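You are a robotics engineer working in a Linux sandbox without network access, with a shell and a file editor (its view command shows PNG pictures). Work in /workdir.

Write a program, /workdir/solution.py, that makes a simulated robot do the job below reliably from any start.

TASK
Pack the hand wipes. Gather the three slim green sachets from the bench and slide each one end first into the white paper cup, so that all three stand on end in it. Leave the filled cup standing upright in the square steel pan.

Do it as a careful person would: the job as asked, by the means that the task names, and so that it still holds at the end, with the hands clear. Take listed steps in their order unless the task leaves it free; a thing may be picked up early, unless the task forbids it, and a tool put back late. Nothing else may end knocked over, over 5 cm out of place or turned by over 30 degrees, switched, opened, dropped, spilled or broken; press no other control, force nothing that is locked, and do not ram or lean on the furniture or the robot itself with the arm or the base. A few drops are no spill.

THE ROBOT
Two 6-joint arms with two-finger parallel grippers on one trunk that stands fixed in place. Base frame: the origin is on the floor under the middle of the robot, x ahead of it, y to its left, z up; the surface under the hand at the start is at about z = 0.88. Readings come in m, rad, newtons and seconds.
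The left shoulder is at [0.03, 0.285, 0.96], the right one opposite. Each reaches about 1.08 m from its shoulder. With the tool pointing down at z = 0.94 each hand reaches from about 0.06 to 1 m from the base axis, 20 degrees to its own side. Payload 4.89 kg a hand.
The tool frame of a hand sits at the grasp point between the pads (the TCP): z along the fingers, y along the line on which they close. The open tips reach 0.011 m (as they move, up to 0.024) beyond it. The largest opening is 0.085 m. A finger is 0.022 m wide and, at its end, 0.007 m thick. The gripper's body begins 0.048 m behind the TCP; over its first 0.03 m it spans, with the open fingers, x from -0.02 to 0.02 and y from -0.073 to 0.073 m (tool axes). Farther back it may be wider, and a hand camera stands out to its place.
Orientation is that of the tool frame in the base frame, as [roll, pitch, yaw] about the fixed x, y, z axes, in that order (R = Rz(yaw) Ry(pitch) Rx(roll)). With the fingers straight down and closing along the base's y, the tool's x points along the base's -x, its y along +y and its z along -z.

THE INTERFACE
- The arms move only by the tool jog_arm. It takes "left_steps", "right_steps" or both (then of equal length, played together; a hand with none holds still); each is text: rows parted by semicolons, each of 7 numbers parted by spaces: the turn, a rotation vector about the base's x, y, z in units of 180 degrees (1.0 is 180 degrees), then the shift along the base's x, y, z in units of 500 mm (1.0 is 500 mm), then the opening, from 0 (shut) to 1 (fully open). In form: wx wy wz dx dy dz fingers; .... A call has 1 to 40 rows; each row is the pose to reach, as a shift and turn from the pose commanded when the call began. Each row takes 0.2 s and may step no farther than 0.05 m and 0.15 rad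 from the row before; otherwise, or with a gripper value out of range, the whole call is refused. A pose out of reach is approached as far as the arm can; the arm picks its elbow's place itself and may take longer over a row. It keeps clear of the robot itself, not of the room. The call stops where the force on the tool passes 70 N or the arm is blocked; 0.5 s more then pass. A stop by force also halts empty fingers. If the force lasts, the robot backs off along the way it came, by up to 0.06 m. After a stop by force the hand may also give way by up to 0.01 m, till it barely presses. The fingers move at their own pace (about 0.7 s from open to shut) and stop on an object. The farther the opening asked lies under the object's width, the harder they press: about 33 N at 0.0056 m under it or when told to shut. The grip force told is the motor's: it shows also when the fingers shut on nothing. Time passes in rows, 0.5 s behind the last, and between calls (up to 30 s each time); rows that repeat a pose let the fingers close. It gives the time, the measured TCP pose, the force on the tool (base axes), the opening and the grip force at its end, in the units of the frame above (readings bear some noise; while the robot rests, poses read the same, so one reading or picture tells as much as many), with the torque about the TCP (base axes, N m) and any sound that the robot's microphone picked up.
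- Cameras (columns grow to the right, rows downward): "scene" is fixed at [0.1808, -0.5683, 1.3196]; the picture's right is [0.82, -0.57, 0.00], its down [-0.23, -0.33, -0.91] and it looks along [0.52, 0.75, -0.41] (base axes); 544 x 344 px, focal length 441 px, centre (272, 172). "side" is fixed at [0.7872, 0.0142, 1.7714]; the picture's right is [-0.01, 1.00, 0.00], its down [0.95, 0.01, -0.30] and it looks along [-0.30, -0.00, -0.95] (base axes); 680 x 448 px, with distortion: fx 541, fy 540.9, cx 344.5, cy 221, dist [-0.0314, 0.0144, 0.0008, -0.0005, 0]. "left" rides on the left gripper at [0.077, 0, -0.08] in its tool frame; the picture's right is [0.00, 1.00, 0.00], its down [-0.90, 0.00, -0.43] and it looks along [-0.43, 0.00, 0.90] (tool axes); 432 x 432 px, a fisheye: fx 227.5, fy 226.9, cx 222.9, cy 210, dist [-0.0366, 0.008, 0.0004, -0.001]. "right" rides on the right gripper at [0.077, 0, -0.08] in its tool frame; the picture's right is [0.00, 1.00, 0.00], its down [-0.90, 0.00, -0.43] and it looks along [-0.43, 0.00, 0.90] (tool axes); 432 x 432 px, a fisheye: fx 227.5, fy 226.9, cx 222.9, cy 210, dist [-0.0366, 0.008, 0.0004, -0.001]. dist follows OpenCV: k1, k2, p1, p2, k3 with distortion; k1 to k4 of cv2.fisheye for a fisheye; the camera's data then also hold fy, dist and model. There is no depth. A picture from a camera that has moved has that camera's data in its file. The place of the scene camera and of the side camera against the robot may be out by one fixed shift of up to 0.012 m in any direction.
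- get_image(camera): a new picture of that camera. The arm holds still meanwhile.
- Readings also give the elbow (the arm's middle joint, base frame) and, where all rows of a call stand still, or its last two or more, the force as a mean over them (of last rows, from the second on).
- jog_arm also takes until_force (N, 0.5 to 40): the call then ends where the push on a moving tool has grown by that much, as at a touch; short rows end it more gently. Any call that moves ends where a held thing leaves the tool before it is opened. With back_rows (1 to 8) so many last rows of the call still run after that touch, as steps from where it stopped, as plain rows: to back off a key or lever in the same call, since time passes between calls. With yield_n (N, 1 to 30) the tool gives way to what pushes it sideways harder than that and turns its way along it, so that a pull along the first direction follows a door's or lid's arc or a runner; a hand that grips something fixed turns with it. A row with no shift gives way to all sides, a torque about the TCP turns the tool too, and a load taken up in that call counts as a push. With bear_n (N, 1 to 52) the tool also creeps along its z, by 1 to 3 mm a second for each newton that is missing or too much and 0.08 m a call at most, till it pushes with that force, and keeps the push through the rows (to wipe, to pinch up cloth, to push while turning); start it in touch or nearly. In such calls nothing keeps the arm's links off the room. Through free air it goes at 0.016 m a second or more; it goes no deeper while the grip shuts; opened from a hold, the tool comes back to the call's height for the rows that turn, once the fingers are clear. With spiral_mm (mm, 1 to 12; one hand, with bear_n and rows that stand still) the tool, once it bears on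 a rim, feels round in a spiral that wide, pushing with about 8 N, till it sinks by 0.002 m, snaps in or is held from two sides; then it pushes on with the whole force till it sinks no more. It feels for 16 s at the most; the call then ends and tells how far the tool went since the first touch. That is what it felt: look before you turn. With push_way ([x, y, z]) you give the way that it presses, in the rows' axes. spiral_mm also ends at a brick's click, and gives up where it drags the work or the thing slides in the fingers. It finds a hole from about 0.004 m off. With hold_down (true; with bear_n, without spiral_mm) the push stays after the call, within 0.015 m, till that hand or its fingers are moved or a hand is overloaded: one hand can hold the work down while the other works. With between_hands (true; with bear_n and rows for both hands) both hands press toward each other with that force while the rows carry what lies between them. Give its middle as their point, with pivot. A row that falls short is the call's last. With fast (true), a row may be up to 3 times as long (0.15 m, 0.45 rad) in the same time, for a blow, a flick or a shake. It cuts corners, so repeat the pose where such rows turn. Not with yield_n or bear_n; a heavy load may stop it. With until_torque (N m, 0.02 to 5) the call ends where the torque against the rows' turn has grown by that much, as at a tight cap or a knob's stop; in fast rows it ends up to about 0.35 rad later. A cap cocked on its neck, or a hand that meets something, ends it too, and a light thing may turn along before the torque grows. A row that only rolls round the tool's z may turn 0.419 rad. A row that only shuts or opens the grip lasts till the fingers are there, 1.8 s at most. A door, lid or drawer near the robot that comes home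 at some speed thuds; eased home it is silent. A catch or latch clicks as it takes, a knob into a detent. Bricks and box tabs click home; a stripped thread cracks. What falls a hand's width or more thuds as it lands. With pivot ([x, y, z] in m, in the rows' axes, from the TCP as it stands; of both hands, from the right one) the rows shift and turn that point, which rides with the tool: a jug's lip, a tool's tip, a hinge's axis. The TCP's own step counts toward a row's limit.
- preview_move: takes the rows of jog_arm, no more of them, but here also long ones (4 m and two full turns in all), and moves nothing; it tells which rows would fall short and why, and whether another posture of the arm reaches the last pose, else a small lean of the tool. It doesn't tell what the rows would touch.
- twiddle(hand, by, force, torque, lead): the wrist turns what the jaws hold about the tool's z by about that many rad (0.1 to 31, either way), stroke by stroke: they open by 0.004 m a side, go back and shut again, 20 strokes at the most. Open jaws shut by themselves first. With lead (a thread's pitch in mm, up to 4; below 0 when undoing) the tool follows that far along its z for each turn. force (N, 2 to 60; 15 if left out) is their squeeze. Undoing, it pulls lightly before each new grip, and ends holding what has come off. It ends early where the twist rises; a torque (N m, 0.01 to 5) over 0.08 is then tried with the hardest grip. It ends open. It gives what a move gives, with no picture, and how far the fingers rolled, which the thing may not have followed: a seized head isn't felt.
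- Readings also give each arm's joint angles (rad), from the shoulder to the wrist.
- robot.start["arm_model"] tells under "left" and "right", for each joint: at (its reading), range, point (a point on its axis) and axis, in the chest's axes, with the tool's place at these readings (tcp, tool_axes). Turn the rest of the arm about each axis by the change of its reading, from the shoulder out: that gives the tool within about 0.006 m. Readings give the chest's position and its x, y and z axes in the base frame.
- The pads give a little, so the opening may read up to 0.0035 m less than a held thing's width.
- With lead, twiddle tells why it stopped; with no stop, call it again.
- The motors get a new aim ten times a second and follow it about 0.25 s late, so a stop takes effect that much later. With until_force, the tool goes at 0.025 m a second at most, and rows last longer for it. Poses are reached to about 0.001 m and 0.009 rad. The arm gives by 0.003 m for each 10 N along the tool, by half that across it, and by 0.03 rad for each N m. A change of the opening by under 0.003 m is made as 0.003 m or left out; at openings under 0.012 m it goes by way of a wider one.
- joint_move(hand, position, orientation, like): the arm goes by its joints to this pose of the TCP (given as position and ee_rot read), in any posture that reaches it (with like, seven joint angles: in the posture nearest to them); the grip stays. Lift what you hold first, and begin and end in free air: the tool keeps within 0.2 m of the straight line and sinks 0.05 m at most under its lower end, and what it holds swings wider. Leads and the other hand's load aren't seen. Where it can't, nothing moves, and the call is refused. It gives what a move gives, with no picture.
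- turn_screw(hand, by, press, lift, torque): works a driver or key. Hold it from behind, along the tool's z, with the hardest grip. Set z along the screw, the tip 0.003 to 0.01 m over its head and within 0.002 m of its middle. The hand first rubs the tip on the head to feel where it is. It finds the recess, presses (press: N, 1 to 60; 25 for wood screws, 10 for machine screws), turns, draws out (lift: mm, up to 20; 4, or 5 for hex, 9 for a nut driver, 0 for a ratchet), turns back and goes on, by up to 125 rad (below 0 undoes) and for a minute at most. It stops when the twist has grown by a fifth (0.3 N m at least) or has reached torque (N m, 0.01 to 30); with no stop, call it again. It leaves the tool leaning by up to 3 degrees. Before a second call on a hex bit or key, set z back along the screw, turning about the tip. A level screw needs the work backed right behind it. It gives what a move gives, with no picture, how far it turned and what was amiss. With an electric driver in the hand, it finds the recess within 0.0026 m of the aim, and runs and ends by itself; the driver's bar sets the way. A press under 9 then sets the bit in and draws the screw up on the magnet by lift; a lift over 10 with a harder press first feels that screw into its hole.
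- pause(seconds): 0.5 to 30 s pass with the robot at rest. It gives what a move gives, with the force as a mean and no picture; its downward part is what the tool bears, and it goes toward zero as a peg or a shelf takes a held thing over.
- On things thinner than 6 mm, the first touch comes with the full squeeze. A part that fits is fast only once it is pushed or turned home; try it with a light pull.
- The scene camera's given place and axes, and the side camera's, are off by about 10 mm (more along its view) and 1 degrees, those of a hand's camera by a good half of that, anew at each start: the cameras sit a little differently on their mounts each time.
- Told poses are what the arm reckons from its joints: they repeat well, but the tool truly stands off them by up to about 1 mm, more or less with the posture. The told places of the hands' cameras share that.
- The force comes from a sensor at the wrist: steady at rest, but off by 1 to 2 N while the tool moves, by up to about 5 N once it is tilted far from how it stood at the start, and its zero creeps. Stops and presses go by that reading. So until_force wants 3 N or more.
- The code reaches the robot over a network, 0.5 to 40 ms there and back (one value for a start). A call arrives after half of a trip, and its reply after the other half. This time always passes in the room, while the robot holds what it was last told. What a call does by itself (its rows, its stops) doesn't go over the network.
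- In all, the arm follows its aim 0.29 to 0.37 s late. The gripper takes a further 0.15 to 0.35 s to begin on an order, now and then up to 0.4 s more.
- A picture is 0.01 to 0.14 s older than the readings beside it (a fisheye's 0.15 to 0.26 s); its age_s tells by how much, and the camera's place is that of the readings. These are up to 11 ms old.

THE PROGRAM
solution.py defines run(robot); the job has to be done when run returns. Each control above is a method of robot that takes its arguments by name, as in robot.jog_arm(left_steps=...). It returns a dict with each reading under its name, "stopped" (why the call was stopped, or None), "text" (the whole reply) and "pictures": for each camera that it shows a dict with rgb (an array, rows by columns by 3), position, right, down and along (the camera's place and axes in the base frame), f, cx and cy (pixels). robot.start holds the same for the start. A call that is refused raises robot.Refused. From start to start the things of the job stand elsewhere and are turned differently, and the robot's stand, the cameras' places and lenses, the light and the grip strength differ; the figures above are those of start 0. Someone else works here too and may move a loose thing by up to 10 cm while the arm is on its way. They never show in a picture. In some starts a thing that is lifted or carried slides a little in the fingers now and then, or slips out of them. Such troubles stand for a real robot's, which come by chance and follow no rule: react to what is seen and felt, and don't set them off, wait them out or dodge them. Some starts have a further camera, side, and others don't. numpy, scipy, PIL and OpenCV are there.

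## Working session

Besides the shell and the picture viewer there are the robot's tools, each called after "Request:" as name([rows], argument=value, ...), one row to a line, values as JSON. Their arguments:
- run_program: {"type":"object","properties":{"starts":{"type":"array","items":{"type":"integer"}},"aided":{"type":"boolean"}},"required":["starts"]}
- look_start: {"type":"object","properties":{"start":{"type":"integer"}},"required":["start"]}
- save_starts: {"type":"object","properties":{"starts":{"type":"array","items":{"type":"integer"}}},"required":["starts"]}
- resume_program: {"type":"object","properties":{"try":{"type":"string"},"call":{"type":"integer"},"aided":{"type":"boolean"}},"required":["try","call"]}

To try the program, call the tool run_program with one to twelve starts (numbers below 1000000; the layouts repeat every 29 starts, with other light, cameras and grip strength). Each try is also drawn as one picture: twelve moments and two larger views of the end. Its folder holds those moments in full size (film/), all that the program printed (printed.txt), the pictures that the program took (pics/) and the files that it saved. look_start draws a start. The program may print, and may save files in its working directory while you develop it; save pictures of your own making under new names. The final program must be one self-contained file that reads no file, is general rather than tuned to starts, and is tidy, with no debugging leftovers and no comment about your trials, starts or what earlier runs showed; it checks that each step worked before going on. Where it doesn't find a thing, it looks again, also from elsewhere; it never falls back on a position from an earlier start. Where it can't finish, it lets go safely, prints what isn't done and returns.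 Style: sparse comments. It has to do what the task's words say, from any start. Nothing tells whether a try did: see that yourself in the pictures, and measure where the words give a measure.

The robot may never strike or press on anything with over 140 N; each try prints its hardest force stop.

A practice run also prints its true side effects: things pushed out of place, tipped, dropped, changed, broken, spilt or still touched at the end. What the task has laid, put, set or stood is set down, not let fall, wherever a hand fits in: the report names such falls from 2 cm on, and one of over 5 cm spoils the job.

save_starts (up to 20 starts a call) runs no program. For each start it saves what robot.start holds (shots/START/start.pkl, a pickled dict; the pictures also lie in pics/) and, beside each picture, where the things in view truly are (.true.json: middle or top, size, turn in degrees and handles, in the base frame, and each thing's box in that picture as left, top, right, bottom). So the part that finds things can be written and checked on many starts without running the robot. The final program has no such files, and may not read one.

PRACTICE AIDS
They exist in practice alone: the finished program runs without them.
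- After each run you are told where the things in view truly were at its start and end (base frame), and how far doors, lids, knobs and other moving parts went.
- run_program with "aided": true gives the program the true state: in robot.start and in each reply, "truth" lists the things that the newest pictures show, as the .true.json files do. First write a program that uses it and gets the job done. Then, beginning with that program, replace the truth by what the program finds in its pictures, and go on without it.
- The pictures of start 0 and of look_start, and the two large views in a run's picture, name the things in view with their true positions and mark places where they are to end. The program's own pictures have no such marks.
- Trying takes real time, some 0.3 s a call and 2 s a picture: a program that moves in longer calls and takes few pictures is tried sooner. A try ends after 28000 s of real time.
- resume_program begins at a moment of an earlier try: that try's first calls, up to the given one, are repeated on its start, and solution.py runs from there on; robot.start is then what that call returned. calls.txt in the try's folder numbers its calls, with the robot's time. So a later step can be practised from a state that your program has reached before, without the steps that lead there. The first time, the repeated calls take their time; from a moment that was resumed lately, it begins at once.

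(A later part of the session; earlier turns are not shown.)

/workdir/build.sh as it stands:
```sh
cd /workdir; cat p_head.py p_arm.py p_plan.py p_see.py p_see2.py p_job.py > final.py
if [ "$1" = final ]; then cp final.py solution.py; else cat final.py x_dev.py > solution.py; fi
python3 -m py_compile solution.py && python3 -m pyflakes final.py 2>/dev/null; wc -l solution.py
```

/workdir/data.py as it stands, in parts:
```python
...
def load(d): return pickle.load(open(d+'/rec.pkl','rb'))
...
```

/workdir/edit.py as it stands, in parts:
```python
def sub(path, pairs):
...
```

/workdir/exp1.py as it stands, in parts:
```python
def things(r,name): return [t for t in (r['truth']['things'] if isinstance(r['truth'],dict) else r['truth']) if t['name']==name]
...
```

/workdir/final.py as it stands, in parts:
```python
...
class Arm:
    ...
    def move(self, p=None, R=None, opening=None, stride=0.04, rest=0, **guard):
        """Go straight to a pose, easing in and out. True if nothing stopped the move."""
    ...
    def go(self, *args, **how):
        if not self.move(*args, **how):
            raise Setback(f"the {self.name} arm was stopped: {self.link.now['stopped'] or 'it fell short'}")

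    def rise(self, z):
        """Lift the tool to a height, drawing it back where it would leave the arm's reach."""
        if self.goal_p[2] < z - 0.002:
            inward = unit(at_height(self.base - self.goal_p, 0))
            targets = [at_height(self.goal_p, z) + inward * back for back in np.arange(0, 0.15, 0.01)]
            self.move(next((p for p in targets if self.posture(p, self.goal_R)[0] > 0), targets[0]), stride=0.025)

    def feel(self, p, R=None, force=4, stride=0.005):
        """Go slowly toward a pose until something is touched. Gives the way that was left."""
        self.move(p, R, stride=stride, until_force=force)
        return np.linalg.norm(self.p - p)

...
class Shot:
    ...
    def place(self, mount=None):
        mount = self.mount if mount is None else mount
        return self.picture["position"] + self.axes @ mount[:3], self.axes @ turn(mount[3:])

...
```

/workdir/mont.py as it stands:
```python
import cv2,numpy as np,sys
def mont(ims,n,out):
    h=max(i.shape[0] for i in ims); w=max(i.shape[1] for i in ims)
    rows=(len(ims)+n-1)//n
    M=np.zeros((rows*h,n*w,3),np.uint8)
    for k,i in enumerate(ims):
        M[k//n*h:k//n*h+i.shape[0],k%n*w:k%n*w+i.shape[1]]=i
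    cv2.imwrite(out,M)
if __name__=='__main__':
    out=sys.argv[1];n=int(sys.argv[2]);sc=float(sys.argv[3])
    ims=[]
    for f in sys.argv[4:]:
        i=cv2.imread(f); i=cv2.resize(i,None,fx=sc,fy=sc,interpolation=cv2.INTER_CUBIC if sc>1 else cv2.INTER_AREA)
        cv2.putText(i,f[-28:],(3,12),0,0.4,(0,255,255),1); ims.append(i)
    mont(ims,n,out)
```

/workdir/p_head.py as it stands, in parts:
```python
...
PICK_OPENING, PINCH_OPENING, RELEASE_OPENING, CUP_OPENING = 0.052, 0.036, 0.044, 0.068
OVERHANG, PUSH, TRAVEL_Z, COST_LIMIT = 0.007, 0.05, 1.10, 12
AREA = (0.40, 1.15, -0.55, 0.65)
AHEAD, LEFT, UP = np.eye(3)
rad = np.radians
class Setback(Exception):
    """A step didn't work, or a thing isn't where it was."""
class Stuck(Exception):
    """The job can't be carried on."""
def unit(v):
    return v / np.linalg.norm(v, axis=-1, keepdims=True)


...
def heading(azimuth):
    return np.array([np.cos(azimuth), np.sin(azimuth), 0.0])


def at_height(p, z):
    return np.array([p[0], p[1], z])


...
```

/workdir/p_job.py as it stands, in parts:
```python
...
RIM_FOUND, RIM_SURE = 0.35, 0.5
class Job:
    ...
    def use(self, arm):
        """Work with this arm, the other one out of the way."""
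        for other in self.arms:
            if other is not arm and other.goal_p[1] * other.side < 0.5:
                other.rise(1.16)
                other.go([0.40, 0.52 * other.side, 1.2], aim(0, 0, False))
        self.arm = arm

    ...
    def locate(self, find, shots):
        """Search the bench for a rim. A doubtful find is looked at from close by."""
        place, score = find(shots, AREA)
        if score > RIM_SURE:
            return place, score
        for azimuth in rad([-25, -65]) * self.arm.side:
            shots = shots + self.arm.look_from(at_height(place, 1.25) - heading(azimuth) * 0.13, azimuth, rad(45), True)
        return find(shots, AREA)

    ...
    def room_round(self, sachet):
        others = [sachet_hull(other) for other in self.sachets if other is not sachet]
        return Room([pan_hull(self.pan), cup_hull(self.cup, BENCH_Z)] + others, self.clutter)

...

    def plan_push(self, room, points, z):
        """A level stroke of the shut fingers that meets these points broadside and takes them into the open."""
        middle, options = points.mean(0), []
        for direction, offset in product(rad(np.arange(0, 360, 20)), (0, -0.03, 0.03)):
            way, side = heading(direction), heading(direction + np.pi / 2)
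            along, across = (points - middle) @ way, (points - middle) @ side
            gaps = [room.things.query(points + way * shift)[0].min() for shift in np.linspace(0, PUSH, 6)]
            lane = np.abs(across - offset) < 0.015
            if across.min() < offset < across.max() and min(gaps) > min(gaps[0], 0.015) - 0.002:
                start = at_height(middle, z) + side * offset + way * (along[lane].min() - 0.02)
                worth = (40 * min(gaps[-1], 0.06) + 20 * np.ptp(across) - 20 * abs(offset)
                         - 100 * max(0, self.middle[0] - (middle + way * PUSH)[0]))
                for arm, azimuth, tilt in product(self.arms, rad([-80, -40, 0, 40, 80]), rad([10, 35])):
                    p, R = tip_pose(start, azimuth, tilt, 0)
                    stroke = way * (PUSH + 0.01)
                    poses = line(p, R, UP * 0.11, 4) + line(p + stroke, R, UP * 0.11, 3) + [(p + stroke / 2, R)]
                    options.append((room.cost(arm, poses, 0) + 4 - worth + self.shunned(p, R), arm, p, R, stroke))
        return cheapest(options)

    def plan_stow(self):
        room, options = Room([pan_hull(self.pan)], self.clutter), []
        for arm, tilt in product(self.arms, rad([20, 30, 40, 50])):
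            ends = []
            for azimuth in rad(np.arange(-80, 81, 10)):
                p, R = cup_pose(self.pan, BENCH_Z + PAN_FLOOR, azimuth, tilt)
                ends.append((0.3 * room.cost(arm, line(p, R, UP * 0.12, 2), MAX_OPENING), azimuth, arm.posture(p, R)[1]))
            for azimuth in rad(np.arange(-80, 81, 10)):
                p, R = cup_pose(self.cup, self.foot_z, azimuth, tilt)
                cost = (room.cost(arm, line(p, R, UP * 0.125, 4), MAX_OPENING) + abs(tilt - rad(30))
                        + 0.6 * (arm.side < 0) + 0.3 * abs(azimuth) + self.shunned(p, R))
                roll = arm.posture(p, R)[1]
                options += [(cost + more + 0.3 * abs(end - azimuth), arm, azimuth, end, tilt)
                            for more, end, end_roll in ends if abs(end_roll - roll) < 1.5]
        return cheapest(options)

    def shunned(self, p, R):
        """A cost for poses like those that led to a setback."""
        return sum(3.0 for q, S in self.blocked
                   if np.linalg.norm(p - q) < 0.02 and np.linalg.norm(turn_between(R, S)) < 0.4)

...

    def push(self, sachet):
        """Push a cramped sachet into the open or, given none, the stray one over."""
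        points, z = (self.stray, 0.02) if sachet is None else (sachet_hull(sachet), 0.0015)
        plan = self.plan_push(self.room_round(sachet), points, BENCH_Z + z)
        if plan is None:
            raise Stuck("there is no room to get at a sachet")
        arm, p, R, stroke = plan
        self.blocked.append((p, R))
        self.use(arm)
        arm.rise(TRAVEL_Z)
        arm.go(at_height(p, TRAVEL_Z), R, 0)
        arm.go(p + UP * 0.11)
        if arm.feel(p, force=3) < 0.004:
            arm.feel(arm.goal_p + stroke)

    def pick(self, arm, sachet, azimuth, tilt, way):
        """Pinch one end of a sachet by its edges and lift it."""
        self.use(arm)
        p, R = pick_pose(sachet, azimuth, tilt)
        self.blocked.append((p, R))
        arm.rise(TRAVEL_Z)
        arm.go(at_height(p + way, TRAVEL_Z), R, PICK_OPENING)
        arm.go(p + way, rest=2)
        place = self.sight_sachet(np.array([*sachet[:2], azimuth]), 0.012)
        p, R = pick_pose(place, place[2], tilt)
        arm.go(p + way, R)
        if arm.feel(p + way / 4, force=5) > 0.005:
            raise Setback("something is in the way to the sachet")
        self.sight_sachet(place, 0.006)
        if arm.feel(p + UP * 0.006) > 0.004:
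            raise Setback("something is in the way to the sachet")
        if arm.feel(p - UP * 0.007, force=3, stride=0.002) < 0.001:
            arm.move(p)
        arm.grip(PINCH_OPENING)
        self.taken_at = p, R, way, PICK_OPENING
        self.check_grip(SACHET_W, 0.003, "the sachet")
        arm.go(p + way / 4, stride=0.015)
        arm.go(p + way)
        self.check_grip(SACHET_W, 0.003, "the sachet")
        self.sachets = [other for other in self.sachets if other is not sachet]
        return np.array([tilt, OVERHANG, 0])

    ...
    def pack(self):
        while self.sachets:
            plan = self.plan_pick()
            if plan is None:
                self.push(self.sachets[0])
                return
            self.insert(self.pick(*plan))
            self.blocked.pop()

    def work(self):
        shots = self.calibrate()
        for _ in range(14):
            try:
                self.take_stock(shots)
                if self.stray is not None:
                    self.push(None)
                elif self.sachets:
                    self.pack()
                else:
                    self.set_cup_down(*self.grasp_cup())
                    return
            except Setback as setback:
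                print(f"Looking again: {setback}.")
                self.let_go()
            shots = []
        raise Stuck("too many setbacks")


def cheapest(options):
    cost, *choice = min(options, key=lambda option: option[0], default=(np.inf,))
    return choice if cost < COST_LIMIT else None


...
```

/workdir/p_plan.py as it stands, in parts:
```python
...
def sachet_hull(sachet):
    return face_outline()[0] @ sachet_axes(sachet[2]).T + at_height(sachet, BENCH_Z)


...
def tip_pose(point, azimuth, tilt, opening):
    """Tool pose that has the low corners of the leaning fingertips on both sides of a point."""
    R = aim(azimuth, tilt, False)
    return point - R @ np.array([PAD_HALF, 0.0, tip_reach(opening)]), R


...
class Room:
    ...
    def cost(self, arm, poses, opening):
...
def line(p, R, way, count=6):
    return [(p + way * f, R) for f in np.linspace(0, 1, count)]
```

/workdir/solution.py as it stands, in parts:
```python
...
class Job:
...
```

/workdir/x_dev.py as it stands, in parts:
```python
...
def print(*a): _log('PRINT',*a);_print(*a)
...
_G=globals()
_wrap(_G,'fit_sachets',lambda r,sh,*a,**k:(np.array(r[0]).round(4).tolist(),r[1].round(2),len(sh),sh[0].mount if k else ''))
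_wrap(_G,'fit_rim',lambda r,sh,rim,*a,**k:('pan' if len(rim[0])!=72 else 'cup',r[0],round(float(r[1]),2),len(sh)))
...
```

```bash
cd /workdir && grep -n "SLIP\|PRINT\|cheapest\|find_stray\|fit_hold\|green_inside" runs/018_start25/log.txt | cut -c1-330 | head -40; grep -n "SLIP\|PRINT\|cheapest\|find_stray\|feel" runs/017_start5/log.txt | cut -c1-330 | head -20
```

```text
33:  59.8 cheapest ('plan_pick', 0.09, 'left', [array([ 0.6334, -0.0797, -0.0037]), -0.003685432003836231, 0.7504915783575618, array([0.  , 0.  , 0.11])])
42:  92.9 SLIP sachet 36 [0.7526 0.1368 1.1084] [('wipe ', [0.631, -0.17, 0.882], -90.0, 90), ('wipe ', [0.631, 0.01, 0.882], -90.0, 90), ('wipe ', [0.768, 0.124, 0.882], 113.0, 90), ('paper', [0.845, 0.152, 0.934], -10.0, 0)]
43:  92.9 PRINT Looking again: the left arm was stopped: simulated slip.
64: 124.0 cheapest ('plan_pick', 0.16, 'left', [array([ 0.6334, -0.1695, -0.0024]), -0.002364069343537892, 0.7504915783575618, array([0.  , 0.  , 0.11])])
73: 150.4 SLIP sachet 8 [ 0.5845 -0.1688  1.0145] [('wipe ', [0.629, -0.169, 0.882], -90.0, 90), ('wipe ', [0.631, 0.01, 0.882], -90.0, 90), ('wipe ', [0.768, 0.124, 0.882], 113.0, 90), ('paper', [0.845, 0.152, 0.934], -10.0, 0)]
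74: 150.4 PRINT Looking again: the left arm was stopped: simulated slip.
95: 181.1 cheapest ('plan_pick', 1.38, 'left', [array([0.6327, 0.0101, 0.0007]), 0.0007021891482981103, 0.7504915783575618, array([-0.05, -0.  ,  0.11])])
104: 213.0 SLIP sachet 28 [0.7049 0.0818 1.0955] [('wipe ', [0.629, -0.169, 0.882], -90.0, 90), ('wipe ', [0.695, 0.045, 0.882], -146.0, 90), ('wipe ', [0.768, 0.124, 0.882], 113.0, 90), ('paper', [0.845, 0.152, 0.934], -10.0, 0)]
105: 213.0 PRINT Looking again: the left arm was stopped: simulated slip.
126: 243.5 cheapest ('plan_pick', 1.08, 'right', [array([ 0.697 ,  0.0449, -0.9799]), 2.1616475560883055, 0.7504915783575618, array([ 0.0279, -0.0415,  0.11  ])])
136: 283.5 fit_hold (43.7, array([ 0.0055, -0.001 ]), 0.91)
145: 300.1 green_inside 0.257
146: 300.1 cheapest ('plan_pick', 3.26, 'left', [array([ 0.6314, -0.1691, -0.0001]), -5.030459848010186e-05, 0.7504915783575618, array([0.  , 0.  , 0.11])])
156: 335.9 fit_hold (44.4, array([0.0085, 0.    ]), 0.83)
165: 352.2 green_inside 0.297
166: 352.2 cheapest ('plan_pick', 39.49, None, None)
167: 352.2 cheapest ('plan_push', 18.95, None, None)
168: 352.2 PRINT Stopped: there is no room to get at a sachet.
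169: 354.2 PRINT Not done: only 2 of the 3 sachets are known to be in the cup.
170: 354.2 PRINT Not done: the filled cup wasn't seen standing in the pan.
27:  51.9 cheapest ('plan_pick', 0.03, 'left', [array([ 0.5797, -0.2205, -0.0041]), -0.004076512552544331, 0.7504915783575618, array([0.  , 0.  , 0.11])])
30:  67.0 feel (0.0007, [1.8, -0.5, -0.6], '')
33:  68.7 feel (0.0005, [1.8, -0.4, -0.4], '')
34:  70.5 feel (0.0057, [1.6, -0.2, 0.0], 'stopped in row 6 (left hand): the force on the tool changed by as much')
39:  87.2 SLIP sachet 43 [0.7626 0.0219 1.1086] [('wipe ', [0.725, 0.023, 0.927], 90.0, 20), ('wipe ', [0.581, -0.04, 0.882], -90.0, 90), ('wipe ', [0.581, -0.13, 0.882], -90.0, 90), ('paper', [0.779, 0.022, 0.934], -45.0, 0)]
40:  87.2 PRINT Looking again: the left arm was stopped: simulated slip.
61: 117.9 find_stray (382, array([0.7216, 0.023 , 0.91  ]), array([0.048, 0.046, 0.   ]))
62: 117.9 cheapest ('plan_push', 3.54, 'left', [array([ 0.7251, -0.0216,  0.9263]), array([-0.0104,  0.0591,  0.    ])])
63: 131.6 feel (0.0008, [1.3, -1.0, 0.6], '')
64: 134.7 feel (0.0008, [0.9, -1.0, -0.7], '')
85: 162.8 cheapest ('plan_pick', 0.03, 'left', [array([ 0.5799, -0.1305, -0.0033]), -0.003253271319735152, 0.7504915783575618, array([0.  , 0.  , 0.11])])
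88: 176.6 feel (0.0012, [1.5, -0.7, 0.2], '')
91: 178.3 feel (0.0009, [1.3, 0.0, -0.2], '')
92: 180.1 feel (0.0056, [1.8, -0.8, 1.5], 'stopped in row 7 (left hand): the force on the tool changed by as much')
99: 199.6 SLIP sachet 50 [0.7704 0.0223 1.1082] [('wipe ', [0.707, 0.065, 0.882], 73.0, 90), ('wipe ', [0.581, -0.04, 0.882], -90.0, 90), ('wipe ', [0.794, 0.022, 0.934], 89.0, 11), ('paper', [0.779, 0.022, 0.934], -46.0, 0)]
100: 199.6 PRINT Looking again: the left arm was stopped: simulated slip.
115: 225.4 find_stray False
123: 253.4 find_stray False
131: 279.6 find_stray False
139: 306.6 find_stray False
```

View /workdir/runs/018_start25/film.png

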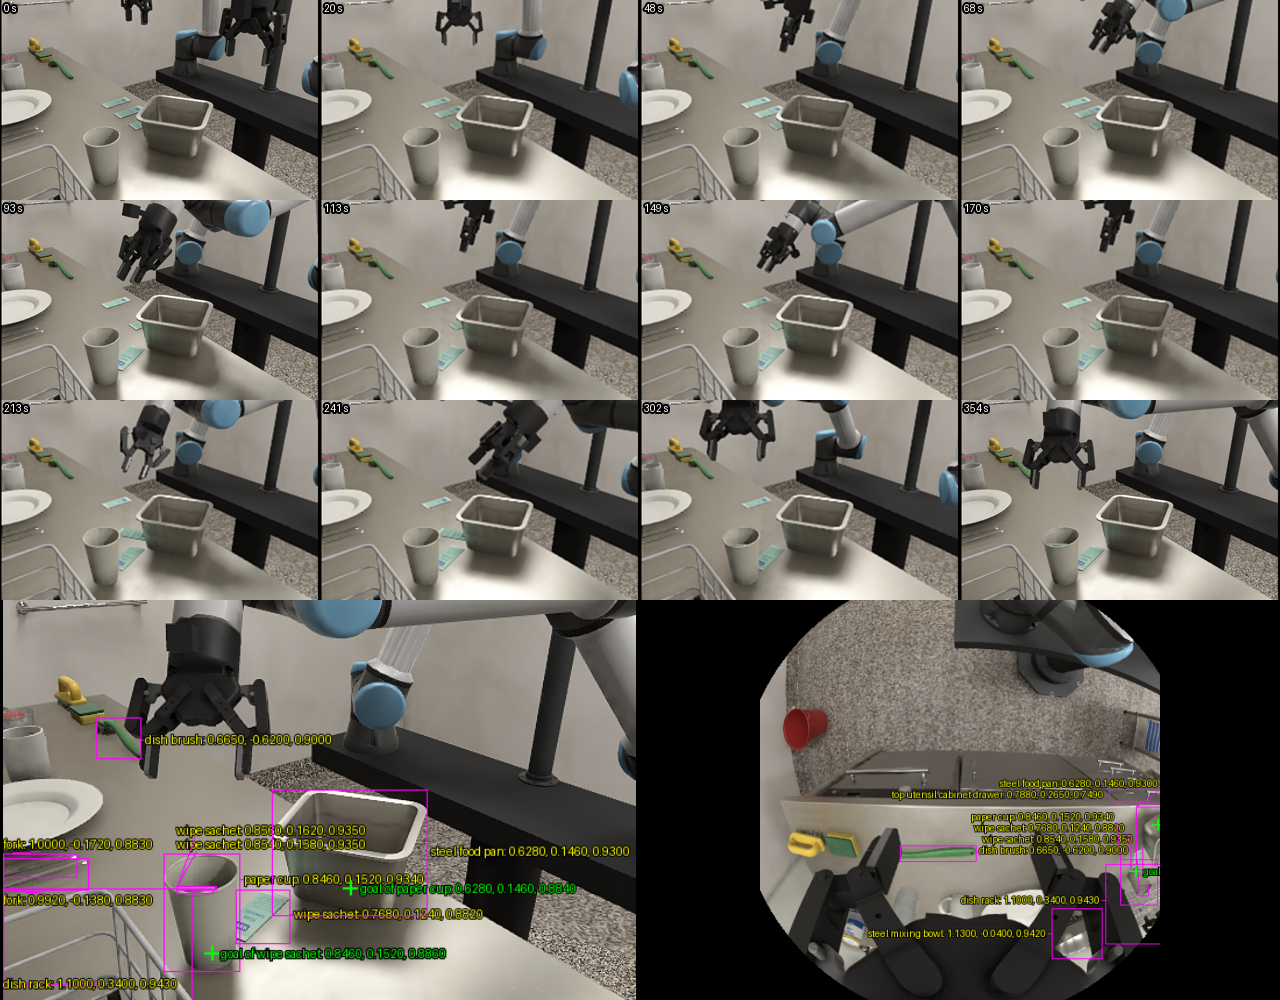

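```bash
cd /workdir && cat > /tmp/e.py <<'EOF'
from edit import sub
sub('p_job.py',[(("    def plan_push(self, room, points, z):","    def plan_stow(self):"),
'''    def plan_stroke(self, room, points, flat):
        """A level stroke of the shut fingers that takes a sachet with these points into the open.

        The fingers bear on a flat sachet, and meet any other broadside.
        """
        middle, options = points.mean(0), []
        for direction, offset in product(rad(np.arange(0, 360, 20)), (0, -0.03, 0.03)):
            way, side = heading(direction), heading(direction + np.pi / 2)
            along, across = (points - middle) @ way, (points - middle) @ side
            gaps = [room.things.query(points + way * shift)[0].min() for shift in np.linspace(0, STROKE, 6)]
            if not across.min() + 0.008 < offset < across.max() - 0.008 or min(gaps) < min(gaps[0], 0.015) - 0.002:
                continue
            lane = along[np.abs(across - offset) < 0.008]
            start = middle + side * offset + (way * (lane.max() - 0.015) if flat else way * (lane.min() - 0.025) - UP * 0.01)
            worth = (40 * min(gaps[-1], 0.06) + 20 * np.ptp(across) * (not flat) - 20 * abs(offset)
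                     + way @ unit(self.middle - at_height(middle, 0))
                     - 100 * max(0, self.middle[0] - (middle + way * STROKE)[0]))
            for arm, azimuth, tilt in product(self.arms, rad(np.arange(-90, 91, 30)), rad([10, 40])):
                p, R = tip_pose(start, azimuth, tilt, 0)
                poses = line(p, R, UP * 0.11, 4) + line(p + way * STROKE, R, UP * 0.11, 3) + [(p + way * STROKE / 2, R)]
                options.append((room.cost(arm, poses, 0) + 5 - worth + self.shunned(p, R), arm, p, R, way * STROKE))
        return cheapest(options)

    def plan_stow(self):'''),
(("    def push(self, sachet):","    def pick(self"),
'''    def free(self, sachet):
        """Drag a cramped sachet into the open or, given none, push the stray one over."""
        flat = sachet is not None
        plan = self.plan_stroke(self.room_round(sachet), sachet_hull(sachet) if flat else self.stray, flat)
        if plan is None:
            raise Stuck("there is no room to get at a sachet")
        arm, p, R, stroke = plan
        self.blocked.append((p, R))
        self.use(arm)
        arm.rise(TRAVEL_Z)
        arm.go(at_height(p, TRAVEL_Z), R, 0)
        arm.go(p + UP * 0.11)
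        if arm.feel(p + UP * 0.004, force=3) > 0.004:
            raise Setback("something is in the way to the sachet")
        if flat:
            arm.feel(p - UP * 0.006, force=3, stride=0.002)
            arm.move(arm.goal_p + stroke, stride=0.004, bear_n=4, push_way=[0, 0, -1])
        else:
            arm.feel(arm.goal_p + stroke)

    def pick(self'''),
("self.push(self.sachets[0])","self.free(self.sachets[0])"),("self.push(None)","self.free(None)")])
sub('p_head.py',[("OVERHANG, PUSH, TRAVEL_Z, COST_LIMIT = 0.007, 0.05, 1.10, 12","OVERHANG, STROKE, TRAVEL_Z, COST_LIMIT = 0.007, 0.06, 1.10, 12")])
EOF
cat edit.py; PYTHONPATH=. python3 /tmp/e.py; grep -n "def plan_stow\|def pick" p_job.py; sh build.sh; tail -5 runs/018_start25/calls.txt; grep -n "resume" *.py | head
```

```text
def sub(path, pairs):
    s=open(path).read()
    for a,b in pairs:
        if isinstance(a,tuple):
            i=s.index(a[0]);j=s.index(a[1],i);s=s[:i]+b+s[j:]
        else:
            assert s.count(a)==1,(path,a,s.count(a));s=s.replace(a,b)
    open(path,'w').write(s)
185:    def plan_stow(self):    def plan_stow(self):
228:    def pick(self    def pick(self, arm, sachet, azimuth, tilt, way):
1195 solution.py
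180 348.6 s jog_arm
181 350.5 s jog_arm
182 352.2 s jog_arm
183 352.2 s get_image
184 354.2 s jog_arm  File "solution.py", line 902
    def plan_stow(self):    def plan_stow(self):
                            ^^^
SyntaxError: invalid syntax
```

```bash
cd /workdir && sed -i 's/^    def plan_stow(self):    def plan_stow(self):/    def plan_stow(self):/; s/^    def pick(self    def pick(self,/    def pick(self,/' p_job.py && sh build.sh
```

```text
1195 solution.py
```

Request:
resume_program(try="018_start25", call=184, aided=true)

```text
start 25: the program ran to its end; ended at 354 s after 0 calls; force stops 0; side effects: none; picture: runs/019_start25/film.png
truly, at the start (base frame, m): wipe sachet middle [0.631, -0.17, 0.882], turned -90.0 degrees; wipes cup top [0.844, 0.152, 0.886], turned -10.0 degrees; wipe sachet middle [0.631, 0.01, 0.882], turned -90.0 degrees; wipe sachet middle [0.631, -0.08, 0.882], turned -90.0 degrees; paper cup middle [0.844, 0.152, 0.934], turned -10.0 degrees; steel pan top [0.628, 0.146, 0.884], turned -57.0 degrees; steel food pan middle [0.628, 0.146, 0.93], turned -57.0 degrees
truly, at the end (base frame, m): wipe sachet middle [0.854, 0.158, 0.935], turned 139.0 degrees; wipes cup top [0.846, 0.152, 0.886], turned -11.0 degrees; wipe sachet middle [0.856, 0.162, 0.935], turned -41.0 degrees; wipe sachet middle [0.768, 0.124, 0.882], turned 113.0 degrees; paper cup middle [0.846, 0.152, 0.934], turned -11.0 degrees; steel pan top [0.628, 0.146, 0.884], turned -57.0 degrees; steel food pan middle [0.628, 0.146, 0.93], turned -57.0 degrees; top utensil cabinet drawer middle [0.788, 0.265, 0.749], slid to 0.0 (shut 0.0, open 0.475); steel mixing bowl middle [1.13, -0.04, 0.942], turned -90.0 degrees; fork middle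 [0.992, -0.138, 0.883], turned -88.0 degrees; dish rack middle [1.1, 0.34, 0.943], turned -90.0 degrees; fork middle [1.0, -0.172, 0.883], turned -93.0 degrees; dish brush middle [0.665, -0.62, 0.9], turned -90.0 degrees
truly, parts that move: supplies cabinet drawer slides from 0 (shut) to 475 (open) mm: 0 at the start, 0 to 0 on the way, 0 at the end; top utensil cabinet drawer slides from 0 (shut) to 475 (open) mm: 0 at the start, 0 to 0 on the way, 0 at the end; second utensil cabinet drawer slides from 0 (shut) to 475 (open) mm: 0 at the start, 0 to 0 on the way, 0 at the end
Traceback (most recent call last):
  File "solution.py", line 1193, in run
    try: _run(robot)
         ~~~~^^^^^^^
  File "solution.py", line 1145, in run
    job.work()
    ~~~~~~~~^^
  File "solution.py", line 1119, in work
    shots = self.calibrate()
  File "solution.py", line 765, in calibrate
    rough = find_sachets([arm.look(self.link.robot.start) for arm in self.arms], AREA)
                          ~~~~~~~~^^^^^^^^^^^^^^^^^^^^^^^
  File "solution.py", line 1183, in _lk
    s=_look(a,reply);tag=_sys._getframe(1).f_code.co_name
  File "solution.py", line 238, in look
    return Shot(reply["pictures"][self.name], self.mount, self.p, self.R, self.width)
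                ~~~~~~~~~~~~~~~~~^^^^^^^^^^^
KeyError: 'left'
```

```bash
cd /workdir && sed -i "s/^    s=_look(a,reply);tag/    if reply and a.name not in reply.get('pictures',{}): reply=None\n    s=_look(a,reply);tag/" x_dev.py && cat > res.sh <<'EOF'
# res.sh RUNDIR : dev build that takes the mounts and middle from an earlier try
cd /workdir; sh build.sh
python3 - "$1" >> solution.py <<'PY'
import pickle,sys,re
rec=pickle.load(open(f'runs/{sys.argv[1]}/rec.pkl','rb'))
m={r['arm']:r['mount'].tolist() for r in rec}
import numpy as np
l=[x for x in open(f'runs/{sys.argv[1]}/log.txt') if 'fit_sachets' in x][0]
s=np.array(eval(l[l.index('[['):l.index(']]')+2]))
print(f'''
def _cal(j):
    for a in j.arms: a.mount[:]={m}[a.name]
    j.middle=np.array({[*np.median(s,0)[:2].tolist(),0]})
    return []
Job.calibrate=_cal
''')
PY
EOF
sh res.sh 018_start25; tail -6 solution.py
```

```text
1196 solution.py
def _cal(j):
    for a in j.arms: a.mount[:]={'left': [-0.0013414951075069951, 0.0055152567405708, -0.002390611675683345, 0.012769692425690234, 0.003660525892997914, 0.01641566935010985], 'right': [0.00024023872437179647, 0.0027589429367665353, -0.014047016390150662, 0.009008965481153758, 0.0030405146828916775, -0.013175050276781633]}[a.name]
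    j.middle=np.array([0.6312, -0.08, 0])
    return []
Job.calibrate=_cal
```

Request:
resume_program(try="018_start25", call=184, aided=true)

```text
start 25: the program ran to its end; ended at 1432 s after 467 calls; force stops 0; side effects: none; picture: runs/020_start25/film.png
truly, at the start (base frame, m): wipe sachet middle [0.631, -0.17, 0.882], turned -90.0 degrees; wipes cup top [0.844, 0.152, 0.886], turned -10.0 degrees; wipe sachet middle [0.631, 0.01, 0.882], turned -90.0 degrees; wipe sachet middle [0.631, -0.08, 0.882], turned -90.0 degrees; paper cup middle [0.844, 0.152, 0.934], turned -10.0 degrees; steel pan top [0.628, 0.146, 0.884], turned -57.0 degrees; steel food pan middle [0.628, 0.146, 0.93], turned -57.0 degrees
truly, at the end (base frame, m): wipe sachet middle [0.857, 0.158, 0.935], turned 144.0 degrees; wipes cup top [0.85, 0.152, 0.886], turned -8.0 degrees; wipe sachet middle [0.86, 0.16, 0.935], turned -36.0 degrees; wipe sachet middle [0.852, 0.156, 0.935], turned -36.0 degrees; paper cup middle [0.85, 0.152, 0.934], turned -8.0 degrees; steel pan top [0.628, 0.146, 0.884], turned -57.0 degrees; steel food pan middle [0.628, 0.146, 0.93], turned -57.0 degrees; dish rack middle [1.1, 0.34, 0.943], turned -90.0 degrees; steel mixing bowl middle [1.13, -0.04, 0.942], turned -90.0 degrees; top utensil cabinet drawer middle [0.788, 0.265, 0.749], slid to 0.0 (shut 0.0, open 0.475); fork middle [0.992, -0.138, 0.883], turned -88.0 degrees; dish brush middle [0.665, -0.62, 0.9], turned -90.0 degrees; fork middle [1.0, -0.172, 0.883], turned -93.0 degrees
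truly, parts that move: top utensil cabinet drawer slides from 0 (shut) to 475 (open) mm: 0 at the start, 0 to 0 on the way, 0 at the end; supplies cabinet drawer slides from 0 (shut) to 475 (open) mm: 0 at the start, 0 to 0 on the way, 0 at the end; dial turns from 0 (shut) to 355 (open) degrees: 0 at the start, 0 to 0 on the way, 0 at the end; second utensil cabinet drawer slides from 0 (shut) to 475 (open) mm: 0 at the start, 0 to 0 on the way, 0 at the end
Looking again: the pan isn't where it was.
Looking again: the pan isn't where it was.
Looking again: the pan isn't where it was.
Looking again: the pan isn't where it was.
Looking again: the pan isn't where it was.
Looking again: the pan isn't where it was.
Looking again: the pan isn't where it was.
Looking again: the pan isn't where it was.
Looking again: the pan isn't where it was.
Looking again: the pan isn't where it was.
Looking again: the pan isn't where it was.
Stopped: too many setbacks.
Not done: only 1 of the 3 sachets are known to be in the cup.
Not done: the filled cup wasn't seen standing in the pan.
```

```bash
cd /workdir && grep -v "survey\|fit_rim.*, 6)" runs/020_start25/log.txt | cut -c1-250 | head -90; cat showrec.py
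```

```text
 379.0 fit_sachets ([[0.7703, 0.1241, 0.4015]], array([0.84]), 6, '')
 379.0 find_stray False
 408.2 fit_sachets ([[0.7687, 0.1237, 0.3972]], array([0.9]), 6, '')
 408.2 find_stray False
 435.3 fit_sachets ([[0.7699, 0.1241, 0.4022]], array([0.72]), 6, '')
 435.3 find_stray False
 462.6 fit_sachets ([[0.7692, 0.1235, 0.3879]], array([0.91]), 6, '')
 462.6 find_stray False
 462.6 cheapest ('plan_pick', 39.0, None, None)
 462.6 cheapest ('plan_stroke', 2.89, 'right', [array([0.7683, 0.1054, 0.9098]), array([-0.0104, -0.0591,  0.    ])])
 479.0 feel (0.0004, [1.4, -0.8, 0.4], '')
 480.7 feel (0.0052, [1.1, -0.9, 1.5], 'stopped in row 6 (right hand): the force on the tool changed by as muc')
 513.2 fit_sachets ([[0.7597, 0.0638, 0.3984]], array([0.86]), 6, '')
 513.2 find_stray False
 513.2 cheapest ('plan_pick', 22.64, None, None)
 513.2 cheapest ('plan_stroke', 1.62, 'left', [array([0.7422, 0.0335, 0.9098]), array([-0.03 , -0.052,  0.   ])])
 528.3 feel (0.0006, [0.2, -1.1, -0.6], '')
 529.9 feel (0.0059, [0.1, -0.7, -0.1], 'stopped in row 5 (left hand): the force on the tool changed by as much')
 557.9 fit_sachets ([[0.7296, 0.0124, 0.3999]], array([0.85]), 6, '')
 557.9 find_stray False
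 557.9 cheapest ('plan_pick', 2.85, 'right', [array([0.7296, 0.0124, 0.3999]), 0.39993522520369995, 0.7504915783575618, array([-0.0461, -0.0195,  0.11  ])])
 572.9 look 36 sight_sachet right
 572.9 fit_sachets ([[0.7275, 0.0123, 0.3955]], array([1.]), 1, '')
 578.3 feel (0.002, [0.7, -0.4, -0.5], '')
 578.3 look 37 sight_sachet right
 578.3 fit_sachets ([[0.7257, 0.0119, 0.397]], array([1.]), 1, '')
 580.1 feel (0.0013, [0.7, -0.5, -0.1], '')
 582.0 feel (0.0053, [1.2, -0.4, 0.6], 'stopped in row 6 (right hand): the force on the tool changed by as muc')
 584.0 grip (0.036, 0.0408, 18.4)
 594.9 look 38 watch_sachet right
 594.9 fit_hold (44.4, array([ 0.0055, -0.001 ]), 0.89)
 594.9 fit_rim ('cup', array([0.8454, 0.152 , 0.    ]), 0.77, 1)
 597.4 look 39 insert right
 597.4 fit_rim ('cup', array([0.8452, 0.1516, 0.    ]), 0.57, 1)
 603.4 feel (0.0006, [1.6, -0.6, -0.2], '')
 605.1 grip (0.044, 0.0439, 0.1)
 607.8 grip (0.036, 0.036, 0.1)
 611.4 look 40 insert right
 611.4 fit_rim ('cup', array([0.8454, 0.1518, 0.    ]), 0.74, 1)
 611.4 green_inside 0.304
 640.5 find_stray False
 640.5 cheapest ('plan_stow', 0.1, 'left', [0.17453292519943295, 0.0, 0.5235987755982988])
 655.0 look 47 grasp_cup left
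 655.0 fit_rim ('cup', array([0.8466, 0.1528, 0.    ]), 0.68, 1)
 657.1 look 48 grasp_cup left
 657.1 fit_rim ('cup', array([0.8468, 0.153 , 0.    ]), 0.66, 1)
 660.7 feel (0.0022, [-0.5, -2.3, -0.7], '')
 662.8 grip (0.068, 0.0727, 8.3)
 669.7 look 49 look_past_cup left
 669.7 fit_rim ('pan', array([0.6302, 0.144 , 2.1811]), 0.47, 1)
 669.7 fit_rim ('pan', array([0.6162, 0.1622, 2.0977]), 0.27, 1)
 669.7 fit_rim ('pan', array([0.644 , 0.1232, 2.1751]), 0.26, 1)
 672.1 look 50 look_past_cup left
 672.1 fit_rim ('pan', array([0.6274, 0.147 , 2.1511]), 0.48, 1)
 672.1 fit_rim ('pan', array([0.5128, 0.1524, 2.4086]), 0.33, 1)
 672.1 fit_rim ('pan', array([0.5   , 0.1308, 1.1339]), 0.28, 1)
 672.1 PRINT Looking again: the pan isn't where it was.
 684.1 feel (0.0007, [-0.7, -2.5, -0.5], 'stopped in row 26 (left hand): the force on the tool changed by as muc')
 686.0 grip (0.085, 0.0852, 0.0)
 714.4 find_stray False
 714.4 cheapest ('plan_stow', 0.1, 'left', [0.17453292519943295, 0.0, 0.5235987755982988])
 728.9 look 57 grasp_cup left
 728.9 fit_rim ('cup', array([0.8472, 0.1528, 0.    ]), 0.67, 1)
 731.0 look 58 grasp_cup left
 731.0 fit_rim ('cup', array([0.8472, 0.153 , 0.    ]), 0.67, 1)
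 734.7 feel (0.0006, [-0.2, -1.8, -1.2], '')
 736.6 grip (0.068, 0.0725, 8.3)
 743.5 look 59 look_past_cup left
 743.5 fit_rim ('pan', array([0.6264, 0.1494, 2.1631]), 0.47, 1)
 743.5 fit_rim ('pan', array([0.6152, 0.1622, 2.0977]), 0.29, 1)
 743.5 fit_rim ('pan', array([0.6442, 0.123 , 2.1631]), 0.27, 1)
 745.9 look 60 look_past_cup left
 745.9 fit_rim ('pan', array([0.6278, 0.147 , 2.1751]), 0.48, 1)
 745.9 fit_rim ('pan', array([0.505 , 0.1486, 0.8738]), 0.31, 1)
 745.9 fit_rim ('pan', array([0.4946, 0.1616, 1.945 ]), 0.27, 1)
 745.9 PRINT Looking again: the pan isn't where it was.
 757.9 feel (0.0026, [0.6, -2.0, -0.5], 'stopped in row 26 (left hand): the force on the tool changed by as muc')
 759.8 grip (0.085, 0.0852, 0.1)
 788.2 find_stray False
 788.2 cheapest ('plan_stow', 0.1, 'left', [0.17453292519943295, 0.0, 0.5235987755982988])
 802.8 look 67 grasp_cup left
 802.8 fit_rim ('cup', array([0.8476, 0.1532, 0.    ]), 0.68, 1)
 805.0 look 68 grasp_cup left
 805.0 fit_rim ('cup', array([0.8478, 0.1536, 0.    ]), 0.65, 1)
 808.8 feel (0.0002, [-0.7, -2.3, -0.9], '')
 810.6 grip (0.068, 0.0725, 7.7)
 817.6 look 69 look_past_cup left
 817.6 fit_rim ('pan', array([0.6262, 0.1492, 2.1691]), 0.47, 1)
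 817.6 fit_rim ('pan', array([0.616 , 0.1622, 2.0917]), 0.29, 1)
 817.6 fit_rim ('pan', array([0.6434, 0.1244, 2.1751]), 0.26, 1)
import pickle,sys,cv2
from mont import mont
R=pickle.load(open(sys.argv[1]+'/rec.pkl','rb'))
tags=sys.argv[3].split(',');sc=float(sys.argv[4]) if len(sys.argv)>4 else 1
ims=[]
for i,r in enumerate(R):
    if r['arm'] and (r['tag'] in tags or str(i) in tags):
        im=r['pictures'][r['arm']]['rgb'][...,::-1].copy();im=cv2.resize(im,None,fx=sc,fy=sc,interpolation=cv2.INTER_CUBIC if sc>1 else cv2.INTER_AREA);cv2.putText(im,f"{i} {r['tag']}",(3,12),0,0.45,(0,255,255),1);ims.append(im)
mont(ims,int(sys.argv[2]),'v/a.png')
```

```bash
cd /workdir && python3 showrec.py runs/020_start25 2 49,50 1.4; for d in runs/01[0-8]_*; do [ -f $d/log.txt ] && awk -v d=$d '/look .* (look_past_cup|set_cup_down)/{f=1;printf "%s",(n++?" | ":d": ");next} /fit_rim \(.pan/{if(f){printf "%s ",$(NF-1)}} /look .* (survey|locate|grasp)/{f=0} END{print ""}' $d/log.txt; done | grep : | cut -c1-150
```

```text
runs/010_start121: 0.64, 0.39, 0.36,  | 0.67,  | 
runs/010_start124: 0.62, 0.46, 0.31,  | 0.55,  | 
runs/010_start125: 0.59, 0.36, 0.42,  | 0.6,  | 
runs/010_start128: 0.62, 0.43, 0.35,  | 0.67,  | 
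runs/010_start129: 0.55, 0.28, 0.26,  | 0.6,  | 
runs/010_start130: 0.72, 0.26, 0.41,  | 0.73,  | 
runs/010_start131: 0.54, 0.36, 0.35,  | 0.51,  | 
runs/010_start132: 0.67, 0.31, 0.46,  | 0.6,  | 
runs/014_start133: 0.57, 0.41, 0.26,  | 0.63,  | 
runs/014_start134: 0.63, 0.43, 0.37,  | 0.67,  | 
runs/014_start135: 0.6, 0.4, 0.45,  | 0.63,  | 
runs/014_start136: 0.63, 0.45, 0.41,  | 0.58,  | 
runs/014_start137: 0.59, 0.41, 0.33,  | 0.61,  | 
runs/014_start138: 0.64, 0.34, 0.31,  | 0.65,  | 
runs/014_start139: 0.69, 0.34, 0.33,  | 0.69,  | 
runs/014_start140: 0.61, 0.36, 0.31,  | 0.68,  | 
runs/014_start141: 0.54, 0.38, 0.34,  | 0.65,  | 
runs/014_start142: 0.54, 0.29, 0.28,  | 0.56,  | 
runs/014_start143: 0.64, 0.28, 0.39,  | 0.68,  | 
runs/015_start144: 0.63, 0.28, 0.29,  | 0.63,  | 
runs/015_start145: 0.68, 0.29, 0.32,  | 0.69,  | 
runs/015_start146: 0.57, 0.34, 0.33,  | 0.55,  | 
runs/015_start148: 0.56, 0.32, 0.31,  | 0.5,  | 
runs/015_start149: 0.66, 0.41, 0.3,  | 0.63,  | 
runs/015_start150: 0.62, 0.35, 0.32,  | 0.66,  | 
runs/015_start151: 0.65, 0.29, 0.32,  | 0.63,  | 
runs/015_start152: 0.69, 0.34, 0.29,  | 0.71,  | 
runs/016_start5: 0.68, 0.38, 0.36, 
runs/016_start8: 0.63, 0.39, 0.35,  | 0.67,  | 
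runs/017_start1: 0.62, 0.39, 0.3,  | 0.67,  | 
runs/017_start14: 0.67, 0.31, 0.32,  | 0.7,  | 
runs/017_start21: 0.68, 0.29, 0.36,  | 0.66,  | 
runs/017_start5: 0.68, 0.37, 0.37,  | 0.68,  | 
```

View /workdir/v/a.png

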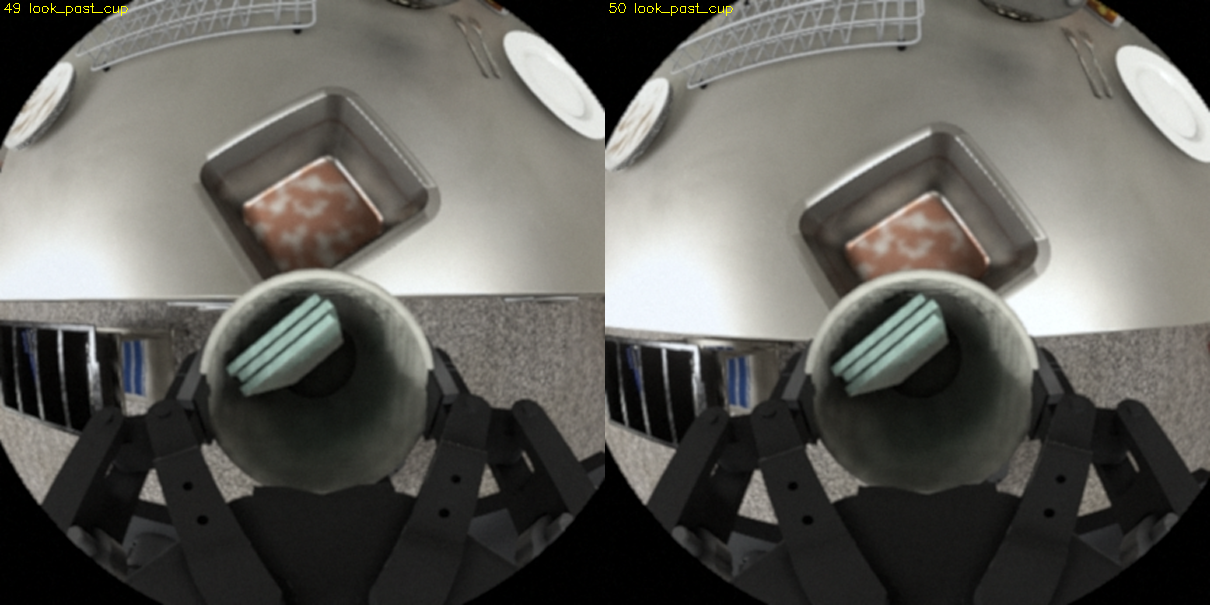

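```bash
cd /workdir && cat > t19.py <<'EOF'
import re,glob,numpy as np,collections
S=collections.defaultdict(list)
for f in sorted(glob.glob('runs/0[12]*/log.txt')):
    tag=None;grp=[]
    def flush():
        for kind in('cup','pan'):
            g=[x for x in grp if x[0]==kind]
            if not g: continue
            b=max(g,key=lambda x:x[2]);o=[x[2] for x in g if np.linalg.norm(x[1][:2]-b[1][:2])>0.05]
            S[(tag,kind)].append((b[2],max(o,default=0),f.split('/')[1]))
    for l in open(f):
        m=re.search(r"look \d+ (\w+) (\w+)",l)
        if m:
            flush();grp=[];tag=m[1];continue
        m=re.search(r"fit_rim \('(\w+)', array\(\[(.*?)\]\), ([-\d.]+), (\d+)",l)
        if m: grp.append((m[1],np.array(eval('['+m[2]+']')),float(m[3])))
    flush()
for k,v in S.items():
    v.sort();print(k,len(v),'low',[(a,c[:3]+c[9:]) for a,b,c in v[:7]],'median',v[len(v)//2][0],'false max',sorted([b for a,b,c in v])[-4:])
EOF
python3 t19.py
```

```text
('survey', 'cup') 202 low [(0.09, '01610'), (0.11, '0163'), (0.12, '0165'), (0.12, '01610'), (0.13, '01610'), (0.13, '0165'), (0.14, '01610')] median 0.53 false max [0.33, 0.33, 0.33, 0.34]
('survey', 'pan') 154 low [(0.15, '014144'), (0.27, '014144'), (0.44, '014144'), (0.48, '015144'), (0.49, '014144'), (0.49, '014144'), (0.5, '015144')] median 0.65 false max [0.34, 0.34, 0.34, 0.38]
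('watch_sachet', 'cup') 140 low [(0.54, '015151'), (0.6, '014137'), (0.61, '015150'), (0.61, '015151'), (0.62, '01625'), (0.62, '01725'), (0.63, '010132')] median 0.73 false max [0, 0, 0, 0]
('insert', 'cup') 234 low [(0.17, '0161'), (0.27, '0161'), (0.28, '0161'), (0.29, '0161'), (0.29, '0161'), (0.3, '0161'), (0.31, '0161')] median 0.68 false max [0, 0, 0, 0]
('grasp_cup', 'cup') 98 low [(0.61, '015151'), (0.62, '015144'), (0.63, '0168'), (0.64, '015150'), (0.64, '02025'), (0.64, '02025'), (0.65, '014135')] median 0.68 false max [0, 0, 0, 0]
('look_past_cup', 'pan') 87 low [(0.46, '02025'), (0.47, '02025'), (0.47, '02025'), (0.47, '02025'), (0.47, '02025'), (0.47, '02025'), (0.47, '02025')] median 0.62 false max [0.41, 0.43, 0.43, 0.45]
('set_cup_down', 'cup') 32 low [(0.77, '014143'), (0.77, '015145'), (0.77, '015152'), (0.78, '010121'), (0.78, '010130'), (0.78, '015150'), (0.78, '01714')] median 0.83 false max [0, 0, 0, 0]
('locate', 'pan') 39 low [(0.56, '01610'), (0.56, '0165'), (0.57, '015151'), (0.57, '01618'), (0.58, '01618'), (0.58, '01618'), (0.58, '0168')] median 0.63 false max [0.31, 0.33, 0.33, 0.35]
('locate', 'cup') 52 low [(0.08, '01610'), (0.09, '01610'), (0.1, '01610'), (0.11, '01610'), (0.11, '01618'), (0.13, '0165'), (0.13, '01618')] median 0.5 false max [0.28, 0.29, 0.29, 0.29]
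```

```bash
cd /workdir && cat > /tmp/e.py <<'EOF'
from edit import sub
sub('p_job.py',[("""            if score > RIM_SURE:
                break
        else:
            raise Setback("the pan isn't where it was")""","""            if score > (RIM_FOUND if np.linalg.norm(place[:2] - self.pan[:2]) < 0.012 else RIM_SURE):
                break
        else:
            raise Setback("the pan isn't where it was")""")])
EOF
PYTHONPATH=. python3 /tmp/e.py; sh build.sh
```

```text
1196 solution.py
```

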